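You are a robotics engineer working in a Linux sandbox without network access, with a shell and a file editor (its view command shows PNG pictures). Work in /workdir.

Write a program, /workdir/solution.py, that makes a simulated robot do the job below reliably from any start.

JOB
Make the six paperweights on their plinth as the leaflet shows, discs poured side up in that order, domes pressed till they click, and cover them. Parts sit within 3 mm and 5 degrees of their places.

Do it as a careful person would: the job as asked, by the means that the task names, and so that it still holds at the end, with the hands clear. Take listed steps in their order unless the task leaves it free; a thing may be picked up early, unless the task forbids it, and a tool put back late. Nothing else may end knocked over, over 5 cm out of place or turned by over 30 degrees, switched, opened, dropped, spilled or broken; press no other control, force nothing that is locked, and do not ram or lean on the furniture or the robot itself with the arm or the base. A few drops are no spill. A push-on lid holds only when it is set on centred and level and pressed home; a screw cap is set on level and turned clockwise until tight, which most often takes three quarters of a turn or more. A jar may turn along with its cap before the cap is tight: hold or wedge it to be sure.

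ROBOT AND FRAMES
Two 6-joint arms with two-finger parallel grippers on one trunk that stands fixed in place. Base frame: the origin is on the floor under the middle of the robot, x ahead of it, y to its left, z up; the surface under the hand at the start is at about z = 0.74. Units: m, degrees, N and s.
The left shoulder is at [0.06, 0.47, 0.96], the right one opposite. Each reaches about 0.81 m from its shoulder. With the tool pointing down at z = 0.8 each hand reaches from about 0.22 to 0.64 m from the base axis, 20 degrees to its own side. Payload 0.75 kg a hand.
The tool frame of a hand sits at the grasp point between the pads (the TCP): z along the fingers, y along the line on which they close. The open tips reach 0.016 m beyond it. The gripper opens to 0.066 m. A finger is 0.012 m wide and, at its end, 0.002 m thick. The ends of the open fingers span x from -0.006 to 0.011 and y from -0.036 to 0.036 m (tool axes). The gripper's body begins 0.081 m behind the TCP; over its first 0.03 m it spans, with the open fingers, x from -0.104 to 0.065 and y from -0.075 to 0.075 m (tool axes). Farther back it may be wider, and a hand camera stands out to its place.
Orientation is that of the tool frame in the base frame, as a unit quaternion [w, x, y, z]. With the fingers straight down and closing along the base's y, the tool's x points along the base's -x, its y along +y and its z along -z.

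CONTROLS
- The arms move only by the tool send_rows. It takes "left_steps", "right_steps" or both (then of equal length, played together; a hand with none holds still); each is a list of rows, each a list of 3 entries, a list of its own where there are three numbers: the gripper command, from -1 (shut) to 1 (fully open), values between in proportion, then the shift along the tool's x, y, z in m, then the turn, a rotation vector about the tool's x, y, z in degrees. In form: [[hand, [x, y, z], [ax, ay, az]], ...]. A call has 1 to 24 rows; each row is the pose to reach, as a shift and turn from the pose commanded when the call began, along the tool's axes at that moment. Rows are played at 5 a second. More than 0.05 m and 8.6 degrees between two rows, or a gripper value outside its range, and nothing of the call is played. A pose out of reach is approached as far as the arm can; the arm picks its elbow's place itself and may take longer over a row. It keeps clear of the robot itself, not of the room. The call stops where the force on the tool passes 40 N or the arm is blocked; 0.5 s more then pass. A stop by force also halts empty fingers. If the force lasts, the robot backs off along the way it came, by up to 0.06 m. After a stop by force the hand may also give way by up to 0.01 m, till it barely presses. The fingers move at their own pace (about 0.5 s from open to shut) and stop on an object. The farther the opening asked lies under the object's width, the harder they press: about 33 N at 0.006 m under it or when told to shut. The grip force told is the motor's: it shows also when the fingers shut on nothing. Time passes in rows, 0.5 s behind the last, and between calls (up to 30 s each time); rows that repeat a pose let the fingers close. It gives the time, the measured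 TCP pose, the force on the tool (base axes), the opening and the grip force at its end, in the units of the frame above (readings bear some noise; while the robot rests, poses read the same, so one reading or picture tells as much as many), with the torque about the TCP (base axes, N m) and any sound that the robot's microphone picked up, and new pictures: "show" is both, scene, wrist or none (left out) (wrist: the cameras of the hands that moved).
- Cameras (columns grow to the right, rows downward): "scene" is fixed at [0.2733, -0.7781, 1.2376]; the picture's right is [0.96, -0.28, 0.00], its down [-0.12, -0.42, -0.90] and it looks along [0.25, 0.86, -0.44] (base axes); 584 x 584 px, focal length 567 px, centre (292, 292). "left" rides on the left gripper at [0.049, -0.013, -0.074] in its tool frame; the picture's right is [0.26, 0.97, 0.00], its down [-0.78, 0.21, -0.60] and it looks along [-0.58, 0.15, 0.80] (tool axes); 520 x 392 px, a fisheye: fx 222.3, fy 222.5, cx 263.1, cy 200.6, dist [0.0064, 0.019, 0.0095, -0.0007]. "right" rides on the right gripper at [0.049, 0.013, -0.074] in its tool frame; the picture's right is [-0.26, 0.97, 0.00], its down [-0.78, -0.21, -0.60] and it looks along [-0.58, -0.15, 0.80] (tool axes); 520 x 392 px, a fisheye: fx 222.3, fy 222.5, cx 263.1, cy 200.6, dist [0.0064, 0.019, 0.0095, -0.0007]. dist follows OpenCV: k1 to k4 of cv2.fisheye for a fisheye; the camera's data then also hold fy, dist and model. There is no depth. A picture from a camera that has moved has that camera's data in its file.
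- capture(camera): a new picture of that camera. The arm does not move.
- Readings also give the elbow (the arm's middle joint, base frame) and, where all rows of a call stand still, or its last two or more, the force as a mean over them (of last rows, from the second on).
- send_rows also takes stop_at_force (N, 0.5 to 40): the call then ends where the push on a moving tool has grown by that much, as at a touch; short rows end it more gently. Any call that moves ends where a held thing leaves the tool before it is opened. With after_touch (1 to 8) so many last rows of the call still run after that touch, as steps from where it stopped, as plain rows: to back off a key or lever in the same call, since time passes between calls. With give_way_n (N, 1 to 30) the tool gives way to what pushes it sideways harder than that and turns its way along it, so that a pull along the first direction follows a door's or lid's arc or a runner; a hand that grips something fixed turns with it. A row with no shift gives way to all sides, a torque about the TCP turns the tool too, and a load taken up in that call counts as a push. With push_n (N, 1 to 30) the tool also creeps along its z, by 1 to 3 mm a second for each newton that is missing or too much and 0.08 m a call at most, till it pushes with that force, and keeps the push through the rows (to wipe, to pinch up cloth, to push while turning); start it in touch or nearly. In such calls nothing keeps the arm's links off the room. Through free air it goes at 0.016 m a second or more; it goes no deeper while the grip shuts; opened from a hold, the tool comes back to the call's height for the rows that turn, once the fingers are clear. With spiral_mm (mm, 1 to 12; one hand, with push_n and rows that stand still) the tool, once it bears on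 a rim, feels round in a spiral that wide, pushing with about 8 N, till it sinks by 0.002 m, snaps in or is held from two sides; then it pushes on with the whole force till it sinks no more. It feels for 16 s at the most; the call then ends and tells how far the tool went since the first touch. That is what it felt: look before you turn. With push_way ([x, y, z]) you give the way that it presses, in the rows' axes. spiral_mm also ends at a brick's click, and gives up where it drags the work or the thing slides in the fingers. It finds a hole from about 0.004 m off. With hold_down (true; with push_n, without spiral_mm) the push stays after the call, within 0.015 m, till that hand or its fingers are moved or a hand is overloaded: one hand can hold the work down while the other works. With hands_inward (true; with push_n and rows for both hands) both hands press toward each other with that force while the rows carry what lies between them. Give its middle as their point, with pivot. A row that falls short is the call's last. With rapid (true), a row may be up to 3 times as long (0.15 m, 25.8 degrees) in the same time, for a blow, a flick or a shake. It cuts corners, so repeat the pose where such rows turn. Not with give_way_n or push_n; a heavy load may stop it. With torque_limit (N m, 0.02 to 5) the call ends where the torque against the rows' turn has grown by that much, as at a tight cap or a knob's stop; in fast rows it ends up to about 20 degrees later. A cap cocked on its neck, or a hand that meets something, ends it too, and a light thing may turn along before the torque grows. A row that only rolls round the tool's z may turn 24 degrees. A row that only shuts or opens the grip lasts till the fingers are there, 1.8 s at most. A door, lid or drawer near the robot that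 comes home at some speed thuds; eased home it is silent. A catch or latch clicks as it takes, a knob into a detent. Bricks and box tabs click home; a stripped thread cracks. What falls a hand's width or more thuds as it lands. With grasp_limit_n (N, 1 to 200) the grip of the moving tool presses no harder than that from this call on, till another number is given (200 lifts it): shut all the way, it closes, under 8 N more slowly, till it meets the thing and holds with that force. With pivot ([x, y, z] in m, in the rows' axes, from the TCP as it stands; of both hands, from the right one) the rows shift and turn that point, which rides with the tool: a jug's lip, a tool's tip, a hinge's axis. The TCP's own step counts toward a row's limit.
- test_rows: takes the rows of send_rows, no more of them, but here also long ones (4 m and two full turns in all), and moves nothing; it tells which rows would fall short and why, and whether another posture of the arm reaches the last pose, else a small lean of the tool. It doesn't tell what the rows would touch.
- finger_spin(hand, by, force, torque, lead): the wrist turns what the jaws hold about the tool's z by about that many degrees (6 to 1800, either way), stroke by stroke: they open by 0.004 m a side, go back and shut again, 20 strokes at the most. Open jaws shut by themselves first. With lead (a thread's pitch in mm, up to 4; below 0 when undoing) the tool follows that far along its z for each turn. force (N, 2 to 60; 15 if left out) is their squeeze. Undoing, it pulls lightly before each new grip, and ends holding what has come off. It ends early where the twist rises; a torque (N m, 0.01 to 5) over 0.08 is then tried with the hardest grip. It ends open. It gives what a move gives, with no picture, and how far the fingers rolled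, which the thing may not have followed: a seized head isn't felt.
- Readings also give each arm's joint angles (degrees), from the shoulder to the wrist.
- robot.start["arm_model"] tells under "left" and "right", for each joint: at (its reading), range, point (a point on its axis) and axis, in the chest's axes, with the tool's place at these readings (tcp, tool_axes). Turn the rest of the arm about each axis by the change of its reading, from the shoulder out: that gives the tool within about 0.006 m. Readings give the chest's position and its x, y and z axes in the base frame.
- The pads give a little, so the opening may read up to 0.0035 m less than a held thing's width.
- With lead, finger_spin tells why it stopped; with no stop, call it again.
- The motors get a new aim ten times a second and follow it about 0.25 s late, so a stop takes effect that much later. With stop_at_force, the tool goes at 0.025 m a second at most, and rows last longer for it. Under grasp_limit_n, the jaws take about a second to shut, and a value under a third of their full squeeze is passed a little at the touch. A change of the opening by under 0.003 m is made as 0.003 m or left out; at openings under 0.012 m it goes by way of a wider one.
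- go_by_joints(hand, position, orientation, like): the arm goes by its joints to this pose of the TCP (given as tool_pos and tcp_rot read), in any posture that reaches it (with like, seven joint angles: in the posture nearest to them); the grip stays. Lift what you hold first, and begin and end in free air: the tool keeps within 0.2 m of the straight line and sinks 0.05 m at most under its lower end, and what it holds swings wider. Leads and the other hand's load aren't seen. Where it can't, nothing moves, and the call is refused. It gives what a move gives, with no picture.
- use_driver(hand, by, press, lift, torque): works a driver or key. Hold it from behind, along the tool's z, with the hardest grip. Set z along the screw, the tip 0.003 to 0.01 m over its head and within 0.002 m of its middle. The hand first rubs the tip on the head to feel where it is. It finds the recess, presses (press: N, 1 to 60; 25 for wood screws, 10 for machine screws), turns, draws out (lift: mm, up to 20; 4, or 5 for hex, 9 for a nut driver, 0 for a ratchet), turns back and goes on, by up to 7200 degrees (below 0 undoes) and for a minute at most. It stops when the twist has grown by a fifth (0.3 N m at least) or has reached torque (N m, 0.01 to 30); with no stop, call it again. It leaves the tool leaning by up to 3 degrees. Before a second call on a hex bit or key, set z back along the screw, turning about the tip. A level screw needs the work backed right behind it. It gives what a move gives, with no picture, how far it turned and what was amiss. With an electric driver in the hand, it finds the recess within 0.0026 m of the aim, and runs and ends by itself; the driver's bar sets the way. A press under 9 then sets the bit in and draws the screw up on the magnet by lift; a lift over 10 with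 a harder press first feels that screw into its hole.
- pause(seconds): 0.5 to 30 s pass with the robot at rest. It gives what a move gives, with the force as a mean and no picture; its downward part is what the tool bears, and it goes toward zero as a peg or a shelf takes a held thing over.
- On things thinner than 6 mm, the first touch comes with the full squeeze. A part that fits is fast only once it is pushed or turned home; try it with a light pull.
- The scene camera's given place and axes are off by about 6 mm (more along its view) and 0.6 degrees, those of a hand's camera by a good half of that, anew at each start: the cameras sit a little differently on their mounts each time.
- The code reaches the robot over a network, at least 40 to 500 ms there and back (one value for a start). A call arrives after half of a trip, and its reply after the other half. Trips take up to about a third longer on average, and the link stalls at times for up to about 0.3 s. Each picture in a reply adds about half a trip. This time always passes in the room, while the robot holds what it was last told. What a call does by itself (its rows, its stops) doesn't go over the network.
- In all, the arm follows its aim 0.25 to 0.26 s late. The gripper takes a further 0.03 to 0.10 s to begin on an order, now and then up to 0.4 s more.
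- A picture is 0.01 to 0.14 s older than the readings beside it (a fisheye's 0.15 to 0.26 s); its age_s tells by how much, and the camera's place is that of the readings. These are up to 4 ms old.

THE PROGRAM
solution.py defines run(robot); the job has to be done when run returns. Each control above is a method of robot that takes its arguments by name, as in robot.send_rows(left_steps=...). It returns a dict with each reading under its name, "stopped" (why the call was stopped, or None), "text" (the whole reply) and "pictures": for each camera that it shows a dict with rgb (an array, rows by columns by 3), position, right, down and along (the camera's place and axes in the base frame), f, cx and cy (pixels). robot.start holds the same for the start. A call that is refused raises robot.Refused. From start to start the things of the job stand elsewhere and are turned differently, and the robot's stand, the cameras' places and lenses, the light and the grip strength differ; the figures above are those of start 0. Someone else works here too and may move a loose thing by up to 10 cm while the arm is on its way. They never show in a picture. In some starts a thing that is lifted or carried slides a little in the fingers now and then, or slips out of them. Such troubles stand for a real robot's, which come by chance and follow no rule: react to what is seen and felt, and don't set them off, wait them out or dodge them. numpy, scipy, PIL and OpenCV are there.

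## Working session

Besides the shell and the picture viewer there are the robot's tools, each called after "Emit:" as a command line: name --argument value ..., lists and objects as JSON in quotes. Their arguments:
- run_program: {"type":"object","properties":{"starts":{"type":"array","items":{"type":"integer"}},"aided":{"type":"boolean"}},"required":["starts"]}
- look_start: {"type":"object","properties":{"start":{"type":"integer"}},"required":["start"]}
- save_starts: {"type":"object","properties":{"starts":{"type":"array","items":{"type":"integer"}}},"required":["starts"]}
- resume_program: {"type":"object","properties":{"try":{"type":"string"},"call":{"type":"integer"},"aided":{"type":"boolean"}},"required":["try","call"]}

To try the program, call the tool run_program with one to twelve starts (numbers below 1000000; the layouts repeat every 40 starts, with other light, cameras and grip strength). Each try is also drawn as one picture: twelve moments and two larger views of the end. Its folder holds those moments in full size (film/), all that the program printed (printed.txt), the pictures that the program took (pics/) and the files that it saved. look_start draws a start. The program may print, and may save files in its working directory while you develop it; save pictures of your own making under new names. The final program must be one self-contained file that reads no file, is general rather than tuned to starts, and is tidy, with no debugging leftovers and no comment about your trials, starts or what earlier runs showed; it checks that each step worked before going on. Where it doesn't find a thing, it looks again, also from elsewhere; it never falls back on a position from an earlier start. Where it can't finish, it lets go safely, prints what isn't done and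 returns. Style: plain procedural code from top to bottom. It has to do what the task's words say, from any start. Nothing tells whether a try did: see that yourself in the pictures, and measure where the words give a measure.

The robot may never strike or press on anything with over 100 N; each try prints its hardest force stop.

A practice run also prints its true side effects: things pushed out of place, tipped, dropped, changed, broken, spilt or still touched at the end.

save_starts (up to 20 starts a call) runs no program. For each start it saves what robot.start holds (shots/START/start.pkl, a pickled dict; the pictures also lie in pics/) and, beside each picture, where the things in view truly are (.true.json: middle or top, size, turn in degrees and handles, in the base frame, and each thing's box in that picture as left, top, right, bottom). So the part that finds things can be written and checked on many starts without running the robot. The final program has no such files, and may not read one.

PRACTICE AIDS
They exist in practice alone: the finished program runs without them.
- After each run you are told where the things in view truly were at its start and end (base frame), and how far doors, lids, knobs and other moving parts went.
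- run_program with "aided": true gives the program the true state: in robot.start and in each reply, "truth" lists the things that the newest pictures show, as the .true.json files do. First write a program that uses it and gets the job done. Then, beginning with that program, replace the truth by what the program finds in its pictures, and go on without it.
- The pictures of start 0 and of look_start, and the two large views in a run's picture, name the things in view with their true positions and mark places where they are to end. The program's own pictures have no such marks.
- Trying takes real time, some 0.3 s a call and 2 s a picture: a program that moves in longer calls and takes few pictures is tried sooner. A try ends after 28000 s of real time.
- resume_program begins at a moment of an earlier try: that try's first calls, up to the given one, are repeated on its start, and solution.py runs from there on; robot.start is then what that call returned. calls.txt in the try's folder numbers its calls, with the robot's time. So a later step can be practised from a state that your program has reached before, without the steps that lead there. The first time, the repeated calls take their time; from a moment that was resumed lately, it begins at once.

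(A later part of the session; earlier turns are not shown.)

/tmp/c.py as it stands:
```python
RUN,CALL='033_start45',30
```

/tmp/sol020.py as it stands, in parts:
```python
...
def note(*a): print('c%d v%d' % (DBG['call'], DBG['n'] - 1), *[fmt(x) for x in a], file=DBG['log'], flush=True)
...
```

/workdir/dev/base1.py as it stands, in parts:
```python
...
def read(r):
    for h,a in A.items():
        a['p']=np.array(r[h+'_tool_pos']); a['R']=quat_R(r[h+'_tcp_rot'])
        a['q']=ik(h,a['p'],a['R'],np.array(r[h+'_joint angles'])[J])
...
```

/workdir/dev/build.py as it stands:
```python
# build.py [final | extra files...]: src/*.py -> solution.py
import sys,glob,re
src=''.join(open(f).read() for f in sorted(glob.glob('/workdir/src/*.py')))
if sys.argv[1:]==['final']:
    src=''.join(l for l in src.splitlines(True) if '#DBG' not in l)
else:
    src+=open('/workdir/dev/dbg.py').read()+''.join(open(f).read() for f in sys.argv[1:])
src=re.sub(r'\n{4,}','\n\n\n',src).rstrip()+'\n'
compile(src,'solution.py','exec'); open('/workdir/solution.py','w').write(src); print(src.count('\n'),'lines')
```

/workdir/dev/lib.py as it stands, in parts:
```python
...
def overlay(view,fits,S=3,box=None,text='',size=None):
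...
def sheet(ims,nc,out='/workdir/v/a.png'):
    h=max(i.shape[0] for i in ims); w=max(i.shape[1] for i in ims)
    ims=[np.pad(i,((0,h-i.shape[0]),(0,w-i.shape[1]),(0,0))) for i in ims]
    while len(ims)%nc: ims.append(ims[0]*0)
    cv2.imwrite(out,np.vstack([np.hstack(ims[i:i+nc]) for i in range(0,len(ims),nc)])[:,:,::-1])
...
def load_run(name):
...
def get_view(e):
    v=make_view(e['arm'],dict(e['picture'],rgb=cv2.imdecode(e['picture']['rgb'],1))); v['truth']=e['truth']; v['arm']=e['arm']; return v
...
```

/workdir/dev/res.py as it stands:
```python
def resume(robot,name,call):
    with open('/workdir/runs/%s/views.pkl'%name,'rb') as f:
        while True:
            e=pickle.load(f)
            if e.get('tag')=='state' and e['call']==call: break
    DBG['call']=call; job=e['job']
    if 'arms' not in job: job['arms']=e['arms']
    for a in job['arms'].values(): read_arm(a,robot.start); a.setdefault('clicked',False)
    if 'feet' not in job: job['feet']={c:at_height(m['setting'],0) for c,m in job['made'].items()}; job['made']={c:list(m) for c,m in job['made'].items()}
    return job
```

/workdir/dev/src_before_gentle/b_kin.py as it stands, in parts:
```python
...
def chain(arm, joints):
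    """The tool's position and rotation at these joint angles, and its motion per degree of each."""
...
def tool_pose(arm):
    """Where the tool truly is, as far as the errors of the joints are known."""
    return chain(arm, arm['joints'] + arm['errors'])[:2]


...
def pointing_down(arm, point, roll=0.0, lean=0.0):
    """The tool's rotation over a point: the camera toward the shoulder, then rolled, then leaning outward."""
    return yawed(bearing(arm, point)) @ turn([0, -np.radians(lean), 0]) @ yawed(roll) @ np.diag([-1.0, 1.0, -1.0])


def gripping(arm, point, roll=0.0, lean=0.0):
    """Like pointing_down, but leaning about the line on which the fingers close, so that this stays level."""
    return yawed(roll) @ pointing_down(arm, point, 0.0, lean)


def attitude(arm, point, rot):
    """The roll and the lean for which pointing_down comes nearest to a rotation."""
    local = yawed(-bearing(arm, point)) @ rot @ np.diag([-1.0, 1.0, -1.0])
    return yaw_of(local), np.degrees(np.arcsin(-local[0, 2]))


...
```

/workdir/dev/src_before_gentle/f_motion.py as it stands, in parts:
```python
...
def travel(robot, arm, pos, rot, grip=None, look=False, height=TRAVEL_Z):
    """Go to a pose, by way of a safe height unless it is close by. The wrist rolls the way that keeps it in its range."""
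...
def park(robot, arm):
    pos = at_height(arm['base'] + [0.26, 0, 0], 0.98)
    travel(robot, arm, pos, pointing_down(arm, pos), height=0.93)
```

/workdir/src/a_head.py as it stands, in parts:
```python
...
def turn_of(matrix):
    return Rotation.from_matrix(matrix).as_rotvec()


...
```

```bash
cd /workdir; cat /tmp/c.py; ls runs | tail -15; cut -c1-230 runs/034*/log.txt | grep -v "^c[0-9]* v[0-9]* KEYS" | head -120
```

```text
RUN,CALL='033_start45',30
032_start11
032_start13
032_start2
032_start3
033_start14
033_start15
033_start16
033_start17
033_start18
033_start19
033_start4
033_start45
033_start46
033_start47
034_start45
c30 v-1 ===== setting pink
c31 v-1 J [28.6 21.4 82.7 2.78 67.0 -2.57] [-0.04 -0.70 -0.11 0.31 -0.41 -0.35] (-10.4 5.4 -2.9) (-0.16 -0.35 -0.01) 0
c31 v-1    miss [0.18 0.40 -0.55 -0.27 0.43 0.21] [1.00 -0.71 -0.53]
c31 v0 survey setting ((dome [450.4 354.5 752.8] 0.557) (setting [524.5 211.8 749.3] 0.539) (dome [595.4 357.5 745.2] 0.45) (dome [522.7 356.6 746.1] 0.462) (setting [405.3 200.6 750.0] 0.519) (setting [523.8 283.9 748.2] 0.485) (
c32 v0 J [28.0 29.4 103.7 3.21 45.6 -1.38] [0.01 -0.28 0.06 -0.25 -0.26 0.44] (1.2 0.3 4.9) (0.2 0.26 -0.04) 0
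c32 v0    miss [-0.08 -0.05 -0.18 0.38 -0.00 -0.16] [1.48 -0.38 1.10]
c32 v1 hover setting 0.554 187 [0.26 -1.21 13.7] [425.4 273.9 749.0] tilt 0.278 (-4.5e-16 -0)
c33 v1 J [28.1 28.1 103.5 2.70 47.7 -1.12] [0.19 -1.82 -0.61 -0.03 0.01 0.21] (0.9 1.2 -7.4) (-0.08 -0.34 -0.01) 0
c33 v1    miss [-0.10 0.26 0.11 -0.13 -0.03 0.10] [-1.38 1.06 -2.36]
c33 v2 hover setting 0.587 189 [0.01 0.11 -0.38] [425.4 274.0 748.6] tilt 0.415 (2.75e-16 -0)
c34 v2 J [28.1 30.6 103.9 2.81 44.7 -1.69] [0.18 -0.39 -0.22 0.04 -0.38 0.28] (-3.3 1.1 4.1) (0.19 0.28 -0.06) 0
c34 v2    miss [-0.07 0.07 0.14 -0.02 0.12 -0.45] [-1.63 0.55 -1.05]
c35 v2 J [28.1 31.6 103.9 2.75 43.5 -1.73] [0.20 -0.31 -0.17 0.10 -0.59 0.32] (-2.4 1.9 4.3) (0.18 0.31 -0.07) 0
c35 v2    miss [-0.06 -0.03 -0.05 -0.05 0.29 -0.04] [-0.53 0.53 0.41]
c36 v2 J [28.2 31.7 103.9 2.79 43.1 -1.59] [0.19 -0.34 -0.19 0.06 -0.16 0.18] (1.3 -0.3 8.1) (0.34 0.38 0.02) 0
c36 v2 shut [-0.64 0.38 -0.07] 40.7 plan [3.72 -0.41 22.1]
c37 v2 J [69.1 33.8 90.8 2.88 44.1 -1.00] [-0.06 -0.45 0.04 -0.00 -0.65 -0.28] (-0.5 -0.1 4.5) (0.31 0.19 0) 0
c37 v2    miss [0.22 0.00 -0.15 0.05 0.15 0.22] [0.42 -2.08 0.65]
c37 v3    held 0.429 186 [2.09 0.41 22.3] tilt [-1.17 11.5 0.19]
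c37 v3    plinth 0.724 192 [-0.18 0.08 -0.32] tilt 0.173
c37 v3 gap setting pink [5.18 -1.47 26.4]
c38 v3 J [69.5 35.8 90.4 1.00 44.2 0.80] [0.09 -0.29 -0.82 0.04 -0.10 0.03] (-3.1 10.1 3.7) (0.18 0.15 0.02) 0
c38 v3    miss [-0.02 -0.16 0.29 -0.16 -0.04 0.27] [-1.30 0.53 -0.02]
c38 v3 start 10.0 (0.221 8.6) [1.67 0.57 11.4]
c39 v3 J [69.5 37.0 89.9 0.88 42.5 0.87] [0.11 -0.27 -0.37 0.16 -0.39 -0.05] (-0.5 1.8 4.4) (0.32 0.21 0.02) 0
c39 v3    miss [-0.02 -0.13 -0.45 -0.12 -0.14 0.07] [3.89 0.46 3.42]
c40 v3 J [69.5 37.1 89.9 0.98 43.9 0.90] [0.19 -0.13 -0.34 0.06 0.88 -0.07] (-1.7 4.7 2.1) (-0.29 -0.08 0.04) 0
c40 v3    miss [-0.09 -0.26 -0.03 0.10 -0.95 0.02] [4.26 0.54 2.88]
c41 v3 J [69.5 37.1 90.1 1.02 42.5 0.90] [0.03 -1.14 -0.53 -0.06 1.08 0.04] (3.5 -8.8 -3.7) (0.32 0.11 -0.05) 0
c41 v4    held 0.411 185 [2.87 0.35 21.9] tilt [-0.13 6.98 0.16]
c41 v4    plinth 0.731 167 [0.17 -0.08 0.04] tilt 0.0382
c41 v4 gap setting pink [4.91 -0.06 2.81]
c41 v4 stroke 3 along -4.9 off 4.9 depth 3.1 tilt 7.0
c42 v4 TEXT clock: 126.4
left_tool_pos: [0.2322, 0.0013, 0.7853]
left_tcp_rot: [0.062, 0.557, 0.826, -0.052]
left_contact_force: [-1.3, 3.1, 2.1]
left_wrist_torque: [-0.3, -0.04, 0.02]
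left_opening: 0.0407
left_gripper_force: 33.9
left_joint angles: [69.5, 37.1, 0.0, 90.1, 1.0, 43.7, 0.8]
left_elbow: [0.14, 0.2561, 1.164]
right_tool_pos: [0.3216, -0.4739, 0.984]
right_tcp_rot: [-0.002, -0.005, 1.0, -0.005]
right_contact_force: [1.8, -0.1, -1.7]
right_wrist_torque: [0.05, -0.08, -0.03]
right_opening: 0.0659
right_gripper_force: 0.2
right_joint angles: [-0.4, -16.2, 0.0, 121.9, -0.6, 74.5, -0.9]
right_elbow: [0.033, -0.47, 1.2651]
left joints allow a turn about the tool's z of: [170.0, -170.0]
chest position: [-0.0001, -0.0001, 0.96]
chest axes: [[1.0, 0.0, 0.0], [0.0, 1.0, 0.0], [0.0, 0.0, 1.0]]
c42 v4 J [69.5 37.0 90.1 1.02 43.7 0.81] [0.00 -0.03 -0.54 -0.07 1.13 0.13] (-1.3 3.1 2.1) (-0.3 -0.04 0.02) 0
c42 v4    miss [-0.00 -0.36 0.01 0.01 -1.20 -0.09] [5.19 0.00 3.70]
c43 v4 TEXT clock: 128.3
left_tool_pos: [0.2337, -0.0017, 0.7857]
left_tcp_rot: [0.071, 0.557, 0.826, -0.057]
left_contact_force: [4.0, -10.7, -4.0]
left_mean force: [3.33, -9.43, -2.82]
left_wrist_torque: [0.35, 0.07, -0.04]
left_opening: 0.0407
left_gripper_force: 32.8
left_joint angles: [69.5, 37.0, 0.0, 90.3, 1.0, 42.4, 0.8]
left_elbow: [0.14, 0.2561, 1.164]
right_tool_pos: [0.3216, -0.4739, 0.9841]
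right_tcp_rot: [-0.002, -0.006, 1.0, -0.005]
right_contact_force: [0.9, -0.5, -0.3]
right_mean force: [1.66, 0.11, -1.37]
right_wrist_torque: [0.02, -0.12, -0.01]
right_opening: 0.0659
right_gripper_force: 0.0
right_joint angles: [-0.4, -16.3, 0.0, 121.9, -0.6, 74.6, -0.9]
right_elbow: [0.033, -0.47, 1.2651]
left joints allow a turn about the tool's z of: [170.0, -170.0]
chest position: [-0.0001, -0.0001, 0.96]
chest axes: [[1.0, 0.0, 0.0], [0.0, 1.0, 0.0], [0.0, 0.0, 1.0]]
c43 v4 J [69.5 37.0 90.3 0.98 42.4 0.80] [0.05 -1.11 -0.55 0.01 1.00 0.05] (4.0 -10.7 -4.0) (0.35 0.07 -0.04) 0
c43 v5    held 0.394 185 [2.96 0.30 22.2] tilt [-0.17 6.27 0.15]
c43 v5    plinth 0.731 166 [0.04 -0.14 -0.09] tilt 0.15
c43 v5 gap setting pink [3.93 -0.10 2.11]
c43 v5 stroke 5.5 along -3.9 off 3.9 depth 3.6 tilt 6.3
c44 v5 J [69.5 37.0 90.4 1.09 43.0 0.71] [0.15 -0.00 -0.62 -0.10 2.09 0.15] (-1.3 1.4 3.7) (-0.3 -0.06 0.03) 0
c44 v5    miss [-0.06 -0.38 0.07 0.11 -2.16 -0.10] [8.16 0.26 4.09]
c45 v5 TEXT clock: 132.3
left_tool_pos: [0.2337, -0.0007, 0.7856]
left_tcp_rot: [0.073, 0.559, 0.824, -0.06]
left_contact_force: [2.5, -9.3, -1.2]
left_mean force: [1.97, -7.34, 0.47]
left_wrist_torque: [0.34, 0.14, -0.03]
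left_opening: 0.0407
left_gripper_force: 32.4
left_joint angles: [69.4, 36.7, 0.0, 91.0, 1.2, 41.6, 0.3]
left_elbow: [0.14, 0.2581, 1.165]
right_tool_pos: [0.3216, -0.4739, 0.9842]
right_tcp_rot: [-0.001, -0.006, 1.0, -0.005]
right_contact_force: [1.5, 0.1, -0.4]
right_mean force: [1.94, -0.09, -0.68]
right_wrist_torque: [0.02, -0.07, -0.02]
right_opening: 0.0659
right_gripper_force: 0.0
right_joint angles: [-0.4, -16.3, 0.0, 121.9, -0.7, 74.6, -0.9]
right_elbow: [0.033, -0.47, 1.2651]
left joints allow a turn about the tool's z of: [170.0, -170.0]
chest position: [-0.0001, -0.0001, 0.96]
chest axes: [[1.0, 0.0, 0.0], [0.0, 1.0, 0.0], [0.0, 0.0, 1.0]]
c45 v5 J [69.4 36.7 91.0 1.19 41.6 0.29] [0.09 -0.90 -0.96 -0.12 1.10 0.46] (2.5 -9.3 -1.2) (0.34 0.14 -0.03) 0
c45 v6    held 0.407 186 [3.15 0.44 22.0] tilt [1.15 5.76 -0.09]
c45 v6    plinth 0.695 160 [0.35 -0.54 0.31] tilt 0.0792
c45 v6 gap setting pink [2.30 0.09 1.93]
c45 v6 stroke 8 along -2.3 off 2.3 depth 3.6 tilt 5.9
c46 v6 J [68.8 31.4 95.6 2.80 36.2 -1.50] [0.04 -1.34 -0.65 0.21 1.20 0.02] (5.4 -13.6 -5.7) (0.35 0.06 -0.04) 0
c46 v6    miss [-0.09 -0.64 0.59 -0.19 -1.78 -0.15] [3.78 1.41 4.24]
c46 v7    held 0.436 186 [2.79 0.44 22.4] tilt [-0.51 12.5 0.16]
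c46 v7    plinth 0.732 195 [-0.43 0.83 0.27] tilt 0.123
c46 v7 gap setting pink [8.85 1.35 29.1]
c47 v7 J [69.0 32.9 95.6 1.70 35.3 0.20] [0.34 0.42 -1.26 -0.08 1.68 0.02] (-3.8 10.1 1.4) (-0.21 -0.03 0) 0
c47 v7    miss [-0.26 -0.82 0.67 0.01 -1.83 0.20] [4.03 2.36 5.45]
c48 v7 J [69.1 33.1 95.1 1.80 34.7 -0.00] [0.34 0.06 -0.80 -0.17 1.42 0.22] (-3.3 9.0 1.3) (-0.25 -0.22 -0.02) 0
c48 v7    miss [-0.17 -0.28 -0.47 0.09 -1.39 -0.21] [8.56 1.37 6.16]
```

```bash
cd /workdir; cat > dev/exp22.py <<'EOF'
def probe(robot,arm,to,axes):
    pos,rot,_=chain(arm,arm['aim'])
    r=robot.test_rows(**{arm['name']+'_steps':[[arm['grip'],(rot.T@(to-pos)).tolist(),np.degrees(turn_of(rot.T@axes)).tolist()]]})
    return r
def run(robot):
    job=resume(robot,RUN,CALL)
    for name in ('left','right'):
        arm=job['arms'][name]
        p=np.array([0.28,0.0,0.86]); travel(robot,arm,p,pointing_down(arm,p,0,8))
        first=True
        for lean,roll in ((8,0),(0,0),(16,0),(8,30),(8,-30)):
            for x in (0.245,0.235,0.225,0.215,0.2):
                p=np.array([x,0.0,0.785]); r=probe(robot,arm,p,gripping(arm,p,roll,lean))
                note(name,lean,roll,x,r['text'][:300].replace('\n',' | '))
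                if first: note(list(r)); first=False
        park(robot,arm)
EOF
python3 dev/build.py dev/res.py /tmp/c.py dev/exp22.py
```

```text
1567 lines
```

Emit:
resume_program --try "033_start45" --call 30

```text
start 45: the program ran to its end; ended at 143 s after 56 calls; force stops 0; side effects: none; picture: runs/035_start45/film.png
truly, at the start (base frame, m): slate plinth middle [0.45, -0.015, 0.752], turned 7.0 degrees; metal setting middle [0.426, 0.266, 0.758], turned -25.0 degrees; teal poured disc middle [0.44, -0.307, 0.759], turned -90.0 degrees; metal setting middle [0.407, 0.195, 0.756], turned -1.0 degrees; orange poured disc middle [0.498, -0.307, 0.759], turned -90.0 degrees; metal setting middle [0.525, 0.274, 0.758], turned -90.0 degrees; purple poured disc middle [0.44, -0.183, 0.759], turned -90.0 degrees; metal setting middle [0.525, 0.202, 0.758], turned -90.0 degrees; yellow poured disc middle [0.498, -0.245, 0.759], turned -90.0 degrees; metal setting middle [0.592, 0.256, 0.758], turned -111.0 degrees; blue poured disc middle [0.498, -0.183, 0.759], turned -90.0 degrees; metal setting middle [0.622, 0.174, 0.758], turned 145.0 degrees; pink poured disc middle [0.44, -0.245, 0.759], turned -90.0 degrees; clear cover middle [0.623, -0.245, 0.784], turned -90.0 degrees; glass dome middle [0.417, 0.423, 0.76], turned -101.0 degrees; glass dome middle [0.453, 0.346, 0.76], turned -90.0 degrees
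truly, at the end (base frame, m): slate plinth middle [0.305, -0.018, 0.752], turned 9.0 degrees; metal setting middle [0.426, 0.266, 0.758], turned -25.0 degrees; teal poured disc middle [0.44, -0.307, 0.759], turned -90.0 degrees; metal setting middle [0.407, 0.195, 0.756], turned -1.0 degrees; orange poured disc middle [0.498, -0.307, 0.759], turned -90.0 degrees; metal setting middle [0.525, 0.274, 0.758], turned -90.0 degrees; purple poured disc middle [0.44, -0.183, 0.759], turned -90.0 degrees; metal setting middle [0.525, 0.202, 0.758], turned -90.0 degrees; yellow poured disc middle [0.498, -0.245, 0.759], turned -90.0 degrees; metal setting middle [0.592, 0.256, 0.758], turned -111.0 degrees; blue poured disc middle [0.498, -0.183, 0.759], turned -90.0 degrees; metal setting middle [0.622, 0.174, 0.758], turned 145.0 degrees; pink poured disc middle [0.44, -0.245, 0.759], turned -90.0 degrees; clear cover middle [0.623, -0.245, 0.784], turned -90.0 degrees; glass dome middle [0.417, 0.423, 0.76], turned -101.0 degrees; glass dome middle [0.453, 0.346, 0.76], turned -90.0 degrees
```

```bash
cd /workdir; cut -c1-330 runs/035*/log.txt | awk 'NR<14 || NR%1==0' | cut -c1-200 | head -70
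```

```text
c32 v-1    miss [-0.02 -0.02 -0.07 -0.24 0.11 0.11] [0.02 0.87 0.42]
c32 v-1 left 8 0 0.245 every row is in reach
c32 v-1 (stopped text every row is in reach pictures)
c32 v-1 left 8 0 0.235 left hand would fall short: row 1 (row 1: the arm would meet the robot's body; short by 0.014 m and 1.0 degrees; no clear posture reaches the last pose from here; it does with t
c32 v-1 left 8 0 0.225 left hand would fall short: row 1 (row 1: the arm would meet the robot's body; short by 0.024 m and 2.0 degrees; no clear posture reaches the last pose from here; it does with t
c32 v-1 left 8 0 0.215 left hand would fall short: row 1 (row 1: the arm would meet the robot's body; short by 0.033 m and 2.0 degrees; no clear posture reaches the last pose from here)
c32 v-1 left 8 0 0.2 left hand would fall short: row 1 (row 1: the arm would meet the robot's body; short by 0.045 m and 4.0 degrees; no clear posture reaches the last pose from here)
c32 v-1 left 0 0 0.245 every row is in reach
c32 v-1 left 0 0 0.235 left hand would fall short: row 1 (row 1: the arm would meet the robot's body; short by 0.012 m and 1.0 degrees; no clear posture reaches the last pose from here; it does with t
c32 v-1 left 0 0 0.225 left hand would fall short: row 1 (row 1: the arm would meet the robot's body; short by 0.023 m and 3.0 degrees; no clear posture reaches the last pose from here; it does with t
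c32 v-1 left 0 0 0.215 left hand would fall short: row 1 (row 1: the arm would meet the robot's body; short by 0.031 m and 4.0 degrees; no clear posture reaches the last pose from here)
c32 v-1 left 0 0 0.2 left hand would fall short: row 1 (row 1: the arm would meet the robot's body; short by 0.045 m and 5.0 degrees; no clear posture reaches the last pose from here)
c32 v-1 left 16 0 0.245 left hand would fall short: row 1 (row 1: the arm would meet the robot's body; short by 0.008 m and 1.0 degrees; no clear posture reaches the last pose from here; it does with 
c32 v-1 left 16 0 0.235 left hand would fall short: row 1 (row 1: the arm would meet the robot's body; short by 0.019 m and 2.0 degrees; no clear posture reaches the last pose from here; it does with 
c32 v-1 left 16 0 0.225 left hand would fall short: row 1 (row 1: the arm would meet the robot's body; short by 0.026 m and 2.0 degrees; no clear posture reaches the last pose from here; it does with 
c32 v-1 left 16 0 0.215 left hand would fall short: row 1 (row 1: the arm would meet the robot's body; short by 0.034 m and 3.0 degrees; no clear posture reaches the last pose from here)
c32 v-1 left 16 0 0.2 left hand would fall short: row 1 (row 1: the arm would meet the robot's body; short by 0.047 m and 4.0 degrees; no clear posture reaches the last pose from here)
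c32 v-1 left 8 30 0.245 every row is in reach
c32 v-1 left 8 30 0.235 left hand would fall short: row 1 (row 1: the arm would meet the robot's body; short by 0.012 m and 3.0 degrees; no clear posture reaches the last pose from here; it does with 
c32 v-1 left 8 30 0.225 left hand would fall short: row 1 (row 1: the arm would meet the robot's body; short by 0.019 m and 5.0 degrees; no clear posture reaches the last pose from here; it does with 
c32 v-1 left 8 30 0.215 left hand would fall short: row 1 (row 1: the arm would meet the robot's body; short by 0.03 m and 7.0 degrees; no clear posture reaches the last pose from here; it does with t
c32 v-1 left 8 30 0.2 left hand would fall short: row 1 (row 1: the arm would meet the robot's body; short by 0.044 m and 8.0 degrees; no clear posture reaches the last pose from here)
c32 v-1 left 8 -30 0.245 every row is in reach
c32 v-1 left 8 -30 0.235 left hand would fall short: row 1 (row 1: the arm would meet the robot's body; short by 0.006 m and 2.0 degrees; no clear posture reaches the last pose from here; it does with
c32 v-1 left 8 -30 0.225 left hand would fall short: row 1 (row 1: the arm would meet the robot's body; short by 0.019 m and 7.0 degrees; no clear posture reaches the last pose from here; it does with
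c32 v-1 left 8 -30 0.215 left hand would fall short: row 1 (row 1: the arm would meet the robot's body; short by 0.028 m and 10.0 degrees; no clear posture reaches the last pose from here)
c32 v-1 left 8 -30 0.2 left hand would fall short: row 1 (row 1: the arm would meet the robot's body; short by 0.043 m and 15.0 degrees; no clear posture reaches the last pose from here)
c33 v-1    miss [0.18 0.08 0.18 -0.05 -0.11 -0.21] [-0.52 -0.67 -1.28]
c35 v-1    miss [0.03 -0.42 0.79 -0.07 -0.46 0.28] [-2.00 0.05 -0.07]
c35 v-1 right 8 0 0.245 right hand would fall short: row 1 (row 1: the arm would meet the robot's body; short by 0.004 m and 0.0 degrees; no clear posture reaches the last pose from here; it does with
c35 v-1 (stopped text right hand would fall short pictures)
c35 v-1 right 8 0 0.235 right hand would fall short: row 1 (row 1: the arm would meet the robot's body; short by 0.014 m and 1.0 degrees; no clear posture reaches the last pose from here; it does with
c35 v-1 right 8 0 0.225 right hand would fall short: row 1 (row 1: the arm would meet the robot's body; short by 0.025 m and 1.0 degrees; no clear posture reaches the last pose from here; it does with
c35 v-1 right 8 0 0.215 right hand would fall short: row 1 (row 1: the arm would meet the robot's body; short by 0.033 m and 2.0 degrees; no clear posture reaches the last pose from here)
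c35 v-1 right 8 0 0.2 right hand would fall short: row 1 (row 1: the arm would meet the robot's body; short by 0.045 m and 3.0 degrees; no clear posture reaches the last pose from here)
c35 v-1 right 0 0 0.245 every row is in reach
c35 v-1 right 0 0 0.235 right hand would fall short: row 1 (row 1: the arm would meet the robot's body; short by 0.012 m and 1.0 degrees; no clear posture reaches the last pose from here; it does with
c35 v-1 right 0 0 0.225 right hand would fall short: row 1 (row 1: the arm would meet the robot's body; short by 0.023 m and 2.0 degrees; no clear posture reaches the last pose from here; it does with
c35 v-1 right 0 0 0.215 right hand would fall short: row 1 (row 1: the arm would meet the robot's body; short by 0.032 m and 3.0 degrees; no clear posture reaches the last pose from here)
c35 v-1 right 0 0 0.2 right hand would fall short: row 1 (row 1: the arm would meet the robot's body; short by 0.044 m and 5.0 degrees; no clear posture reaches the last pose from here)
c35 v-1 right 16 0 0.245 right hand would fall short: row 1 (row 1: the arm would meet the robot's body; short by 0.008 m and 1.0 degrees; no clear posture reaches the last pose from here; it does wit
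c35 v-1 right 16 0 0.235 right hand would fall short: row 1 (row 1: the arm would meet the robot's body; short by 0.019 m and 2.0 degrees; no clear posture reaches the last pose from here; it does wit
c35 v-1 right 16 0 0.225 right hand would fall short: row 1 (row 1: the arm would meet the robot's body; short by 0.026 m and 2.0 degrees; no clear posture reaches the last pose from here; it does wit
c35 v-1 right 16 0 0.215 right hand would fall short: row 1 (row 1: the arm would meet the robot's body; short by 0.035 m and 3.0 degrees; no clear posture reaches the last pose from here)
c35 v-1 right 16 0 0.2 right hand would fall short: row 1 (row 1: the arm would meet the robot's body; short by 0.046 m and 5.0 degrees; no clear posture reaches the last pose from here)
c35 v-1 right 8 30 0.245 every row is in reach
c35 v-1 right 8 30 0.235 right hand would fall short: row 1 (row 1: the arm would meet the robot's body; short by 0.006 m and 2.0 degrees; no clear posture reaches the last pose from here; it does wit
c35 v-1 right 8 30 0.225 right hand would fall short: row 1 (row 1: the arm would meet the robot's body; short by 0.019 m and 7.0 degrees; no clear posture reaches the last pose from here; it does wit
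c35 v-1 right 8 30 0.215 right hand would fall short: row 1 (row 1: the arm would meet the robot's body; short by 0.029 m and 10.0 degrees; no clear posture reaches the last pose from here)
c35 v-1 right 8 30 0.2 right hand would fall short: row 1 (row 1: the arm would meet the robot's body; short by 0.043 m and 15.0 degrees; no clear posture reaches the last pose from here)
c35 v-1 right 8 -30 0.245 every row is in reach
c35 v-1 right 8 -30 0.235 right hand would fall short: row 1 (row 1: the arm would meet the robot's body; short by 0.012 m and 3.0 degrees; no clear posture reaches the last pose from here; it does wi
c35 v-1 right 8 -30 0.225 right hand would fall short: row 1 (row 1: the arm would meet the robot's body; short by 0.02 m and 5.0 degrees; no clear posture reaches the last pose from here; it does wit
c35 v-1 right 8 -30 0.215 right hand would fall short: row 1 (row 1: the arm would meet the robot's body; short by 0.03 m and 7.0 degrees; no clear posture reaches the last pose from here; it does wit
c35 v-1 right 8 -30 0.2 right hand would fall short: row 1 (row 1: the arm would meet the robot's body; short by 0.043 m and 8.0 degrees; no clear posture reaches the last pose from here)
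c36 v-1    miss [-0.26 0.44 -0.12 0.19 -0.13 -0.52] [1.19 -0.55 -1.43]
```

```bash
cd /workdir; cat > dev/exp22.py <<'EOF'
def probe(robot,arm,poses):
    pos,rot,_=chain(arm,arm['aim'])
    r=robot.test_rows(**{arm['name']+'_steps':[[arm['grip'],(rot.T@(to-pos)).tolist(),np.degrees(turn_of(rot.T@axes)).tolist()] for to,axes in poses]})
    return r
import re
def run(robot):
    job=resume(robot,RUN,CALL)
    for name in ('left',):
        arm=job['arms'][name]
        p=np.array([0.30,0.0,0.86]); travel(robot,arm,p,pointing_down(arm,p,0,8))
        cases=[(y,z,lean,0) for y in (-0.07,-0.035,0,0.035,0.07,0.14,0.21) for z in (0.785,) for lean in (0,8,16,22)]
        cases+=[(0,z,8,0) for z in (0.76,0.775,0.80,0.82,0.85,0.9,0.95,1.0)]+[(0,0.785,8,r) for r in (-60,-30,30,60)]+[(0,0.9,8,r) for r in (-60,-30,30,60)]
        for y,z,lean,roll in cases:
            xs=np.r_[0.30,0.27-0.004*np.arange(23)]
            ps=[np.array([x,y,z]) for x in xs]
            r=probe(robot,arm,[(p,gripping(arm,p,roll,lean)) for p in ps])
            m=re.search(r'short: rows? (\d+)',r['text'])
            note(name,y,z,lean,roll,'%.3f'%xs[int(m.group(1))-1] if m else None,r['text'][:200].replace('\n',' | '))
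EOF
python3 dev/build.py dev/res.py /tmp/c.py dev/exp22.py
```

```text
1569 lines
```

Emit:
resume_program --try "033_start45" --call 30

```text
start 45: the program ran to its end; ended at 122 s after 46 calls; force stops 0; side effects: none; picture: runs/036_start45/film.png
truly, at the start (base frame, m): slate plinth middle [0.45, -0.015, 0.752], turned 7.0 degrees; metal setting middle [0.426, 0.266, 0.758], turned -25.0 degrees; teal poured disc middle [0.44, -0.307, 0.759], turned -90.0 degrees; metal setting middle [0.407, 0.195, 0.756], turned -1.0 degrees; orange poured disc middle [0.498, -0.307, 0.759], turned -90.0 degrees; metal setting middle [0.525, 0.274, 0.758], turned -90.0 degrees; purple poured disc middle [0.44, -0.183, 0.759], turned -90.0 degrees; metal setting middle [0.525, 0.202, 0.758], turned -90.0 degrees; yellow poured disc middle [0.498, -0.245, 0.759], turned -90.0 degrees; metal setting middle [0.592, 0.256, 0.758], turned -111.0 degrees; blue poured disc middle [0.498, -0.183, 0.759], turned -90.0 degrees; metal setting middle [0.622, 0.174, 0.758], turned 145.0 degrees; pink poured disc middle [0.44, -0.245, 0.759], turned -90.0 degrees; clear cover middle [0.623, -0.245, 0.784], turned -90.0 degrees; glass dome middle [0.417, 0.423, 0.76], turned -101.0 degrees; glass dome middle [0.453, 0.346, 0.76], turned -90.0 degrees
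truly, at the end (base frame, m): slate plinth middle [0.305, -0.018, 0.752], turned 9.0 degrees; metal setting middle [0.426, 0.266, 0.758], turned -25.0 degrees; teal poured disc middle [0.44, -0.307, 0.759], turned -90.0 degrees; metal setting middle [0.407, 0.195, 0.756], turned -1.0 degrees; orange poured disc middle [0.498, -0.307, 0.759], turned -90.0 degrees; metal setting middle [0.525, 0.274, 0.758], turned -90.0 degrees; purple poured disc middle [0.44, -0.183, 0.759], turned -90.0 degrees; metal setting middle [0.525, 0.202, 0.758], turned -90.0 degrees; yellow poured disc middle [0.498, -0.245, 0.759], turned -90.0 degrees; metal setting middle [0.592, 0.256, 0.758], turned -111.0 degrees; blue poured disc middle [0.498, -0.183, 0.759], turned -90.0 degrees; metal setting middle [0.622, 0.174, 0.758], turned 145.0 degrees; pink poured disc middle [0.44, -0.245, 0.759], turned -90.0 degrees; clear cover middle [0.623, -0.245, 0.784], turned -90.0 degrees; glass dome middle [0.417, 0.423, 0.76], turned -101.0 degrees; glass dome middle [0.453, 0.346, 0.76], turned -90.0 degrees
```

```bash
cd /workdir; cut -c1-170 runs/036*/log.txt | sed 's/left hand would fall short: //; s/the arm would meet the robot.s body/BODY/'| cut -c1-120
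```

```text
c32 v-1    miss [-0.04 0.14 -0.21 -0.22 0.20 -0.09] [0.19 0.98 -0.27]
c32 v-1 left -0.07 0.785 0 0 0.238 row 10, 11, 12, 13, 14, 15, 16, 17, 18, 19, 20, 21, 22, 23, 24 (row 10: BODY
c32 v-1 left -0.07 0.785 8 0 0.242 row 9, 10, 11, 12, 13, 14, 15, 16, 17, 18, 19, 20, 21, 22, 23, 24 (row 9: the arm wou
c32 v-1 left -0.07 0.785 16 0 0.242 row 9, 10, 11, 12, 13, 14, 15, 16, 17, 18, 19, 20, 21, 22, 23, 24 (row 9: the arm wo
c32 v-1 left -0.07 0.785 22 0 0.246 row 8, 9, 10, 11, 12, 13, 14, 15, 16, 17, 18, 19, 20, 21, 22, 23, 24 (row 8: the arm
c32 v-1 left -0.035 0.785 0 0 0.238 row 10, 11, 12, 13, 14, 15, 16, 17, 18, 19, 20, 21, 22, 23, 24 (row 10: the arm woul
c32 v-1 left -0.035 0.785 8 0 0.242 row 9, 10, 11, 12, 13, 14, 15, 16, 17, 18, 19, 20, 21, 22, 23, 24 (row 9: the arm wo
c32 v-1 left -0.035 0.785 16 0 0.242 row 9, 10, 11, 12, 13, 14, 15, 16, 17, 18, 19, 20, 21, 22, 23, 24 (row 9: the arm w
c32 v-1 left -0.035 0.785 22 0 0.246 row 8, 9, 10, 11, 12, 13, 14, 15, 16, 17, 18, 19, 20, 21, 22, 23, 24 (row 8: the ar
c32 v-1 left 0 0.785 0 0 0.238 row 10, 11, 12, 13, 14, 15, 16, 17, 18, 19, 20, 21, 22, 23, 24 (row 10: BODY; sh
c32 v-1 left 0 0.785 8 0 0.242 row 9, 10, 11, 12, 13, 14, 15, 16, 17, 18, 19, 20, 21, 22, 23, 24 (row 9: BODY; 
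c32 v-1 left 0 0.785 16 0 0.242 row 9, 10, 11, 12, 13, 14, 15, 16, 17, 18, 19, 20, 21, 22, 23, 24 (row 9: BODY;
c32 v-1 left 0 0.785 22 0 0.246 row 8, 9, 10, 11, 12, 13, 14, 15, 16, 17, 18, 19, 20, 21, 22, 23, 24 (row 8: the arm wou
c32 v-1 left 0.035 0.785 0 0 0.238 row 10, 11, 12, 13, 14, 15, 16, 17, 18, 19, 20, 21, 22, 23, 24 (row 10: BODY
c32 v-1 left 0.035 0.785 8 0 0.242 row 9, 10, 11, 12, 13, 14, 15, 16, 17, 18, 19, 20, 21, 22, 23, 24 (row 9: the arm wou
c32 v-1 left 0.035 0.785 16 0 0.242 row 9, 10, 11, 12, 13, 14, 15, 16, 17, 18, 19, 20, 21, 22, 23, 24 (row 9: the arm wo
c32 v-1 left 0.035 0.785 22 0 0.246 row 8, 9, 10, 11, 12, 13, 14, 15, 16, 17, 18, 19, 20, 21, 22, 23, 24 (row 8: the arm
c32 v-1 left 0.07 0.785 0 0 0.238 row 10, 11, 12, 13, 14, 15, 16, 17, 18, 19, 20, 21, 22, 23, 24 (row 10: BODY;
c32 v-1 left 0.07 0.785 8 0 0.242 row 9, 10, 11, 12, 13, 14, 15, 16, 17, 18, 19, 20, 21, 22, 23, 24 (row 9: the arm woul
c32 v-1 left 0.07 0.785 16 0 0.246 row 8, 9, 10, 11, 12, 13, 14, 15, 16, 17, 18, 19, 20, 21, 22, 23, 24 (row 8: the arm 
c32 v-1 left 0.07 0.785 22 0 0.246 row 8, 9, 10, 11, 12, 13, 14, 15, 16, 17, 18, 19, 20, 21, 22, 23, 24 (row 8: the arm 
c32 v-1 left 0.14 0.785 0 0 0.238 row 10, 11, 12, 13, 14, 15, 16, 17, 18, 19, 20, 21, 22, 23, 24 (row 10: BODY;
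c32 v-1 left 0.14 0.785 8 0 0.242 row 9, 10, 11, 12, 13, 14, 15, 16, 17, 18, 19, 20, 21, 22, 23, 24 (row 9: the arm woul
c32 v-1 left 0.14 0.785 16 0 0.246 row 8, 9, 10, 11, 12, 13, 14, 15, 16, 17, 18, 19, 20, 21, 22, 23, 24 (row 8: the arm 
c32 v-1 left 0.14 0.785 22 0 0.246 row 8, 9, 10, 11, 12, 13, 14, 15, 16, 17, 18, 19, 20, 21, 22, 23, 24 (row 8: the arm 
c32 v-1 left 0.21 0.785 0 0 0.238 row 10, 11, 12, 13, 14, 15, 16, 17, 18, 19, 20, 21, 22, 23, 24 (row 10: BODY;
c32 v-1 left 0.21 0.785 8 0 0.242 row 9, 10, 11, 12, 13, 14, 15, 16, 17, 18, 19, 20, 21, 22, 23, 24 (row 9: the arm woul
c32 v-1 left 0.21 0.785 16 0 0.246 row 8, 9, 10, 11, 12, 13, 14, 15, 16, 17, 18, 19, 20, 21, 22, 23, 24 (row 8: the arm 
c32 v-1 left 0.21 0.785 22 0 0.246 row 8, 9, 10, 11, 12, 13, 14, 15, 16, 17, 18, 19, 20, 21, 22, 23, 24 (row 8: the arm 
c32 v-1 left 0 0.76 8 0 0.250 row 7, 8, 9, 10, 11, 12, 13, 14, 15, 16, 17, 18, 19, 20, 21, 22, 23, 24 (row 7: the arm wo
c32 v-1 left 0 0.775 8 0 0.242 row 9, 10, 11, 12, 13, 14, 15, 16, 17, 18, 19, 20, 21, 22, 23, 24 (row 9: BODY; 
c32 v-1 left 0 0.8 8 0 0.238 row 10, 11, 12, 13, 14, 15, 16, 17, 18, 19, 20, 21, 22, 23, 24 (row 10: BODY; shor
c32 v-1 left 0 0.82 8 0 0.226 row 13, 14, 15, 16, 17, 18, 19, 20, 21, 22, 23, 24 (row 13: BODY; short by 0.004 
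c32 v-1 left 0 0.85 8 0 0.206 row 18, 19, 20, 21, 22, 23, 24 (row 18: BODY; short by 0.007 m and 1.0 degrees; n
c32 v-1 left 0 0.9 8 0 None every row is in reach
c32 v-1 left 0 0.95 8 0 None every row is in reach
c32 v-1 left 0 1.0 8 0 None every row is in reach
c32 v-1 left 0 0.785 8 -60 0.230 row 12, 13, 14, 15, 16, 17, 18, 19, 20, 21, 22, 23, 24 (row 12: BODY; short by
c32 v-1 left 0 0.785 8 -30 0.234 row 11, 12, 13, 14, 15, 16, 17, 18, 19, 20, 21, 22, 23, 24 (row 11: BODY; shor
c32 v-1 left 0 0.785 8 30 0.238 row 10, 11, 12, 13, 14, 15, 16, 17, 18, 19, 20, 21, 22, 23, 24 (row 10: BODY; s
c32 v-1 left 0 0.785 8 60 0.218 row 15, 16, 17, 18, 19, 20, 21, 22, 23, 24 (row 15: BODY; short by 0.005 m and 
c32 v-1 left 0 0.9 8 -60 None every row is in reach
c32 v-1 left 0 0.9 8 -30 None every row is in reach
c32 v-1 left 0 0.9 8 30 None every row is in reach
c32 v-1 left 0 0.9 8 60 None every row is in reach
```

```bash
cd /workdir; tail -22 runs/033_start45/log.txt | cut -c1-220; cat runs/033_start45/printed.txt; tail -5 runs/033_start45/calls.txt | cut -c1-400; echo; grep -n "c16[0-3] \|c17[4-7] " runs/033_start15/log.txt | cut -c1-260; grep -l "plinth is not where" runs/*/log.txt
```

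```text
c283 v73 stroke 3 along 137.2 off 137.6 depth -103.7 tilt 25.7
c284 v73    miss [-0.54 -5.05 -0.13 1.63 23.3 3.97] [-67.9 -3.93 38.4]
c284 v74    held 0.533 186 [-0.68 0.41 23.1] tilt [-1.07 -8.46 0.01]
c284 v74    plinth 0.755 180 [-0.09 -0.68 -0.10] tilt 0.131
c284 v74 gap setting pink [-73.1 -2.04 64.2]
c285 v74    miss [-0.48 -6.57 0.03 1.42 29.4 3.54] [-85.6 -4.29 51.8]
c286 v74    miss [-0.33 -6.56 0.26 0.10 29.3 -0.37] [-86.6 -2.73 50.6]
c287 v74    miss [-0.44 -6.38 -0.63 0.11 30.3 0.11] [-84.9 -2.16 53.0]
c288 v74    miss [-0.19 -6.77 1.15 -0.20 30.3 0.12] [-95.3 -3.26 50.2]
c289 v74    miss [-0.24 -6.26 -0.37 0.19 29.8 -0.15] [-85.2 -4.08 50.0]
c290 v74    miss [0.05 -6.43 -0.73 0.27 32.2 -0.01] [-90.6 -7.46 54.9]
c290 v74 start 10.0 (4.8 -14.2) [-97.8 -3.91 67.8]
c291 v74    miss [-3.44 -8.10 3.79 -1.78 31.0 0.23] [-109.0 30.5 50.9]
c292 v74    miss [-0.43 -6.48 -3.34 1.43 32.8 -0.50] [-74.3 -5.34 62.6]
c293 v75    held 0.357 186 [-0.17 0.25 22.8] tilt [-0.26 -43.1 -1.20]
c293 v75    plinth 0.614 345 [0.34 1.25 0.71] tilt 0.265
c293 v75 gap setting pink [-143.9 -1.33 199.2]
c293 v75 stroke 3 along 143.9 off 143.9 depth -181.5 tilt 43.1
c293 v75 SETBACK the setting does not go in
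c293 v75 ===== setting pink
c294 v75    miss [21.5 7.53 -52.9 6.87 89.6 12.7] [31.3 -159.7 228.9]
c295 v75    miss [-0.29 -0.17 0.01 -0.06 0.23 -0.30] [-0.90 -1.53 0.74]
Stopped: row 1 steps farther than a row can; nothing moved. Not done: pink setting, blue setting, yellow setting, purple setting, orange setting, teal setting, pink disc, blue disc, yellow disc, purple disc, orange disc, teal disc, pink dome, blue dome, yellow dome, purple dome, orange dome, teal dome, cover.
The left hand is not clear: row 5 steps farther than a row can; nothing moved.
291 664.9 s send_rows
292 667.2 s send_rows
293 669.5 s send_rows
294 671.6 s send_rows
295 674.1 s send_rows

301:c160 v71    miss [0.07 -0.21 0.32 -0.00 -0.12 0.25] [-1.29 -0.47 -0.21]
302:c160 v72 survey setting ((dome [456.1 423.8 753.4] 0.515) (dome [575.8 408.3 740.9] 0.428) (dome [570.4 339.6 745.1] 0.467) (setting [639.2 668.6 746.2] 0.286) (setting [504.0 664.0 746.0] 0.285))
303:c161 v72    miss [0.06 0.20 -0.39 -0.25 0.22 0.14] [0.72 0.30 0.22]
304:c161 v73 survey setting ((dome [572.1 415.6 766.6] 0.514) (dome [645.8 409.9 746.4] 0.398) (dome [646.3 334.6 747.2] 0.436) (dome [574.0 334.2 745.4] 0.461) (setting [567.3 665.9 747.4] 0.278) (setting [599.0 683.9 749.7] 0.251) (setting [611.9 496.3 754.9
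305:c162 v73 REPLY stopped in row 6 (left hand): the force on the tool passed its limit at 40 N (the readings are from after the stop); the commanded pose is now the measured one (stopped in row 6 (left hand): the force on the tool passed its limit at 40 N (th
306:c162 v73 SETBACK the arm was stopped on its way
307:c162 v73 ===== setting teal
308:c162 v73 ANCHOR left [-0.00 0.28 0.14 0.03 0.13 0.01]
329:c174 v83    miss [0.16 0.07 0.28 -0.11 -0.14 0.15] [-1.09 -0.81 -1.93]
330:c174 v84 survey setting ((dome [455.8 423.5 753.6] 0.521) (dome [575.3 408.1 740.8] 0.405) (dome [570.4 338.4 744.2] 0.45) (setting [632.0 666.5 748.8] 0.309) (setting [502.9 663.6 745.2] 0.293))
331:c175 v84    miss [0.01 0.17 -0.37 -0.15 0.42 0.15] [-0.06 0.48 0.32]
332:c175 v85 survey setting ((dome [570.8 417.9 760.9] 0.465) (dome [646.1 409.0 745.4] 0.393) (dome [646.2 335.8 742.8] 0.363) (dome [571.1 335.9 745.2] 0.42) (setting [598.2 684.0 749.1] 0.259) (setting [566.5 666.4 745.5] 0.284) (setting [622.4 633.2 744.1]
333:c176 v85 REPLY stopped in row 11 (left hand): the arm was blocked (hand on something outside); the commanded pose is now the measured one (stopped in row 11 (left hand): the arm was blocked (hand on something outside); the commanded pose is now the measure
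334:c176 v85 SETBACK the arm was stopped on its way
335:c176 v85 ===== setting teal
336:c176 v85 ANCHOR left [0.00 0.29 0.20 0.00 -0.01 0.00]
runs/015_start3/log.txt
runs/020_start7/log.txt
```

```bash
cd /workdir; cat > /tmp/a.py <<'EOF'
exec(open('/workdir/dev/lib.py').read())
V,K=load_run('033_start15')
for n in (73,74,85,86):
    a=V[n]['arm']; p,r=tool_pose(a); print(n,V[n]['call'],a['joints'],p,attitude(a,p,r))
EOF
python3 /tmp/a.py; sed -n 305,312p runs/033_start15/log.txt | cut -c1-60,280-520; sed -n 333,338p runs/033_start15/log.txt | cut -c1-60,280-520; grep -n "plinth is not where" runs/020_start7/log.txt runs/015_start3/log.txt;  grep -n "c26[5-9]\|c27[0-9]" runs/033_start45/log.txt | cut -c1-150 | head -30
```

```text
73 161 [-6.9  37.1  58.59 -2.3  76.3   1.6 ] [0.61 0.54 0.94] (np.float64(-1.367874983608064), np.float64(7.970359863174093))
74 164 [28.21 23.81 80.93 -2.18 67.31  1.5 ] [0.49 0.24 0.94] (np.float64(-1.3886273591705023), np.float64(7.913651501874203))
85 175 [-6.95 37.07 58.61 -2.2  76.5   1.62] [0.61 0.54 0.94] (np.float64(-1.2953486300646553), np.float64(7.777319935156636))
86 178 [28.34 23.58 81.42 -2.12 66.92  1.32] [0.49 0.24 0.94] (np.float64(-1.5261140940702131), np.float64(8.037711330566447))
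c162 v73 REPLY stopped in row 6 (left hand): the force on ther the stop); the commanded pose is now the measured one) (13.4 4.1 -0.1)
c162 v73 SETBACK the arm was stopped on its way
c162 v73 ===== setting teal
c162 v73 ANCHOR left [-0.00 0.28 0.14 0.03 0.13 0.01]
c164 v73    miss [-0.04 0.03 -0.09 -0.17 0.14 0.27] [-0.07 0
c164 v74 survey setting ((dome [573.0 339.3 746.0] 0.436) (d 747.5] 0.338) (setting [417.8 73.9 739.3] 0.345))
c165 v74    miss [-0.15 -0.22 0.09 0.38 -0.02 -0.11] [-0.24 
c165 v75 survey setting ((dome [572.3 337.4 752.7] 0.461) (d
c176 v85 REPLY stopped in row 11 (left hand): the arm was bl
c176 v85 SETBACK the arm was stopped on its way
c176 v85 ===== setting teal
c176 v85 ANCHOR left [0.00 0.29 0.20 0.00 -0.01 0.00]
c178 v85    miss [0.09 -0.19 0.40 -0.11 -0.25 0.09] [-0.97 -
c178 v86 survey setting ((dome [504.5 315.8 753.5] 0.515) (d 753.0] 0.371) (setting [417.9 73.0 738.4] 0.364))
runs/020_start7/log.txt:690:c384 v124 SETBACK the plinth is not where it was seen
runs/015_start3/log.txt:1262:c413 v175 SETBACK the plinth is not where it was seen
458:c265 v70    miss [-2.69 -6.32 7.18 0.86 16.8 1.88] [-88.2 17.9 16.4]
459:c266 v70    miss [-2.85 -3.70 -3.58 -0.92 18.8 0.28] [-29.5 23.4 34.0]
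460:c267 v70    miss [-2.36 -4.80 0.98 0.52 18.3 -0.27] [-56.2 16.2 26.2]
461:c268 v70    miss [-2.26 -4.25 -0.27 0.10 18.1 -0.01] [-48.3 16.1 26.3]
462:c269 v70    miss [-2.00 -4.26 0.25 0.06 17.8 0.01] [-50.9 13.9 24.5]
463:c270 v70    miss [-1.89 -4.20 0.17 -0.06 17.9 0.11] [-50.7 13.2 24.1]
464:c270 v70 start 10.0 (2.6 0.868) [-54.2 13.7 35.4]
465:c271 v70    miss [-1.76 -4.92 1.57 0.13 16.8 -0.27] [-53.6 11.7 23.9]
466:c272 v70    miss [-1.67 -4.28 -0.10 0.07 16.6 0.07] [-43.4 10.9 25.7]
467:c273 v71    held 0.506 186 [-0.53 0.32 23.1] tilt [-0.73 -20.6 -0.20]
468:c273 v71    plinth 0.724 290 [0.35 2.39 0.26] tilt 0.206
469:c273 v71 gap setting pink [-142.4 23.3 81.5]
470:c273 v71 stroke 3 along 143.4 off 144.3 depth -70.7 tilt 20.6
471:c274 v71    miss [-2.02 -4.74 4.25 1.87 17.9 1.55] [-77.4 9.90 16.2]
472:c274 v72    held 0.513 185 [-0.77 0.37 23.4] tilt [-0.26 -7.19 0.03]
473:c274 v72    plinth 0.696 205 [-0.02 -0.68 -0.26] tilt 0.0531
474:c274 v72 gap setting pink [-82.1 11.2 41.9]
475:c275 v72    miss [-1.65 -6.44 4.27 0.64 19.4 2.82] [-77.9 9.41 29.7]
476:c276 v72    miss [-1.44 -4.66 -1.48 -0.87 20.2 0.62] [-47.3 11.6 35.1]
477:c277 v72    miss [-1.19 -5.28 0.61 0.28 19.6 -0.14] [-57.8 6.91 32.7]
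478:c278 v72    miss [-1.18 -4.84 -0.66 -0.02 19.5 0.22] [-50.1 7.42 34.0]
479:c279 v72    miss [-0.88 -5.09 1.01 0.21 18.6 -0.22] [-57.3 4.27 29.5]
```

```bash
cd /workdir; cat > /tmp/a.py <<'EOF'
exec(open('/workdir/dev/lib.py').read())
V,K=load_run('033_start15')
ims=[overlay(get_view(V[n]),[],S=1,text=n) for n in (72,73,74)]
f=sorted(glob.glob('/workdir/runs/033_start15/film/*'));print(f)
s=cv2.imread(f[0])[:,:,::-1]; ims.append(cv2.resize(s,(392,392)))
sheet(ims,2)
EOF
python3 /tmp/a.py
```

```text
['/workdir/runs/033_start15/film/00_0s.png', '/workdir/runs/033_start15/film/01_29s.png', '/workdir/runs/033_start15/film/02_52s.png', '/workdir/runs/033_start15/film/03_74s.png', '/workdir/runs/033_start15/film/04_105s.png', '/workdir/runs/033_start15/film/05_138s.png', '/workdir/runs/033_start15/film/06_188s.png', '/workdir/runs/033_start15/film/07_241s.png', '/workdir/runs/033_start15/film/08_306s.png', '/workdir/runs/033_start15/film/09_381s.png', '/workdir/runs/033_start15/film/10_476s.png', '/workdir/runs/033_start15/film/11_585s.png']
```

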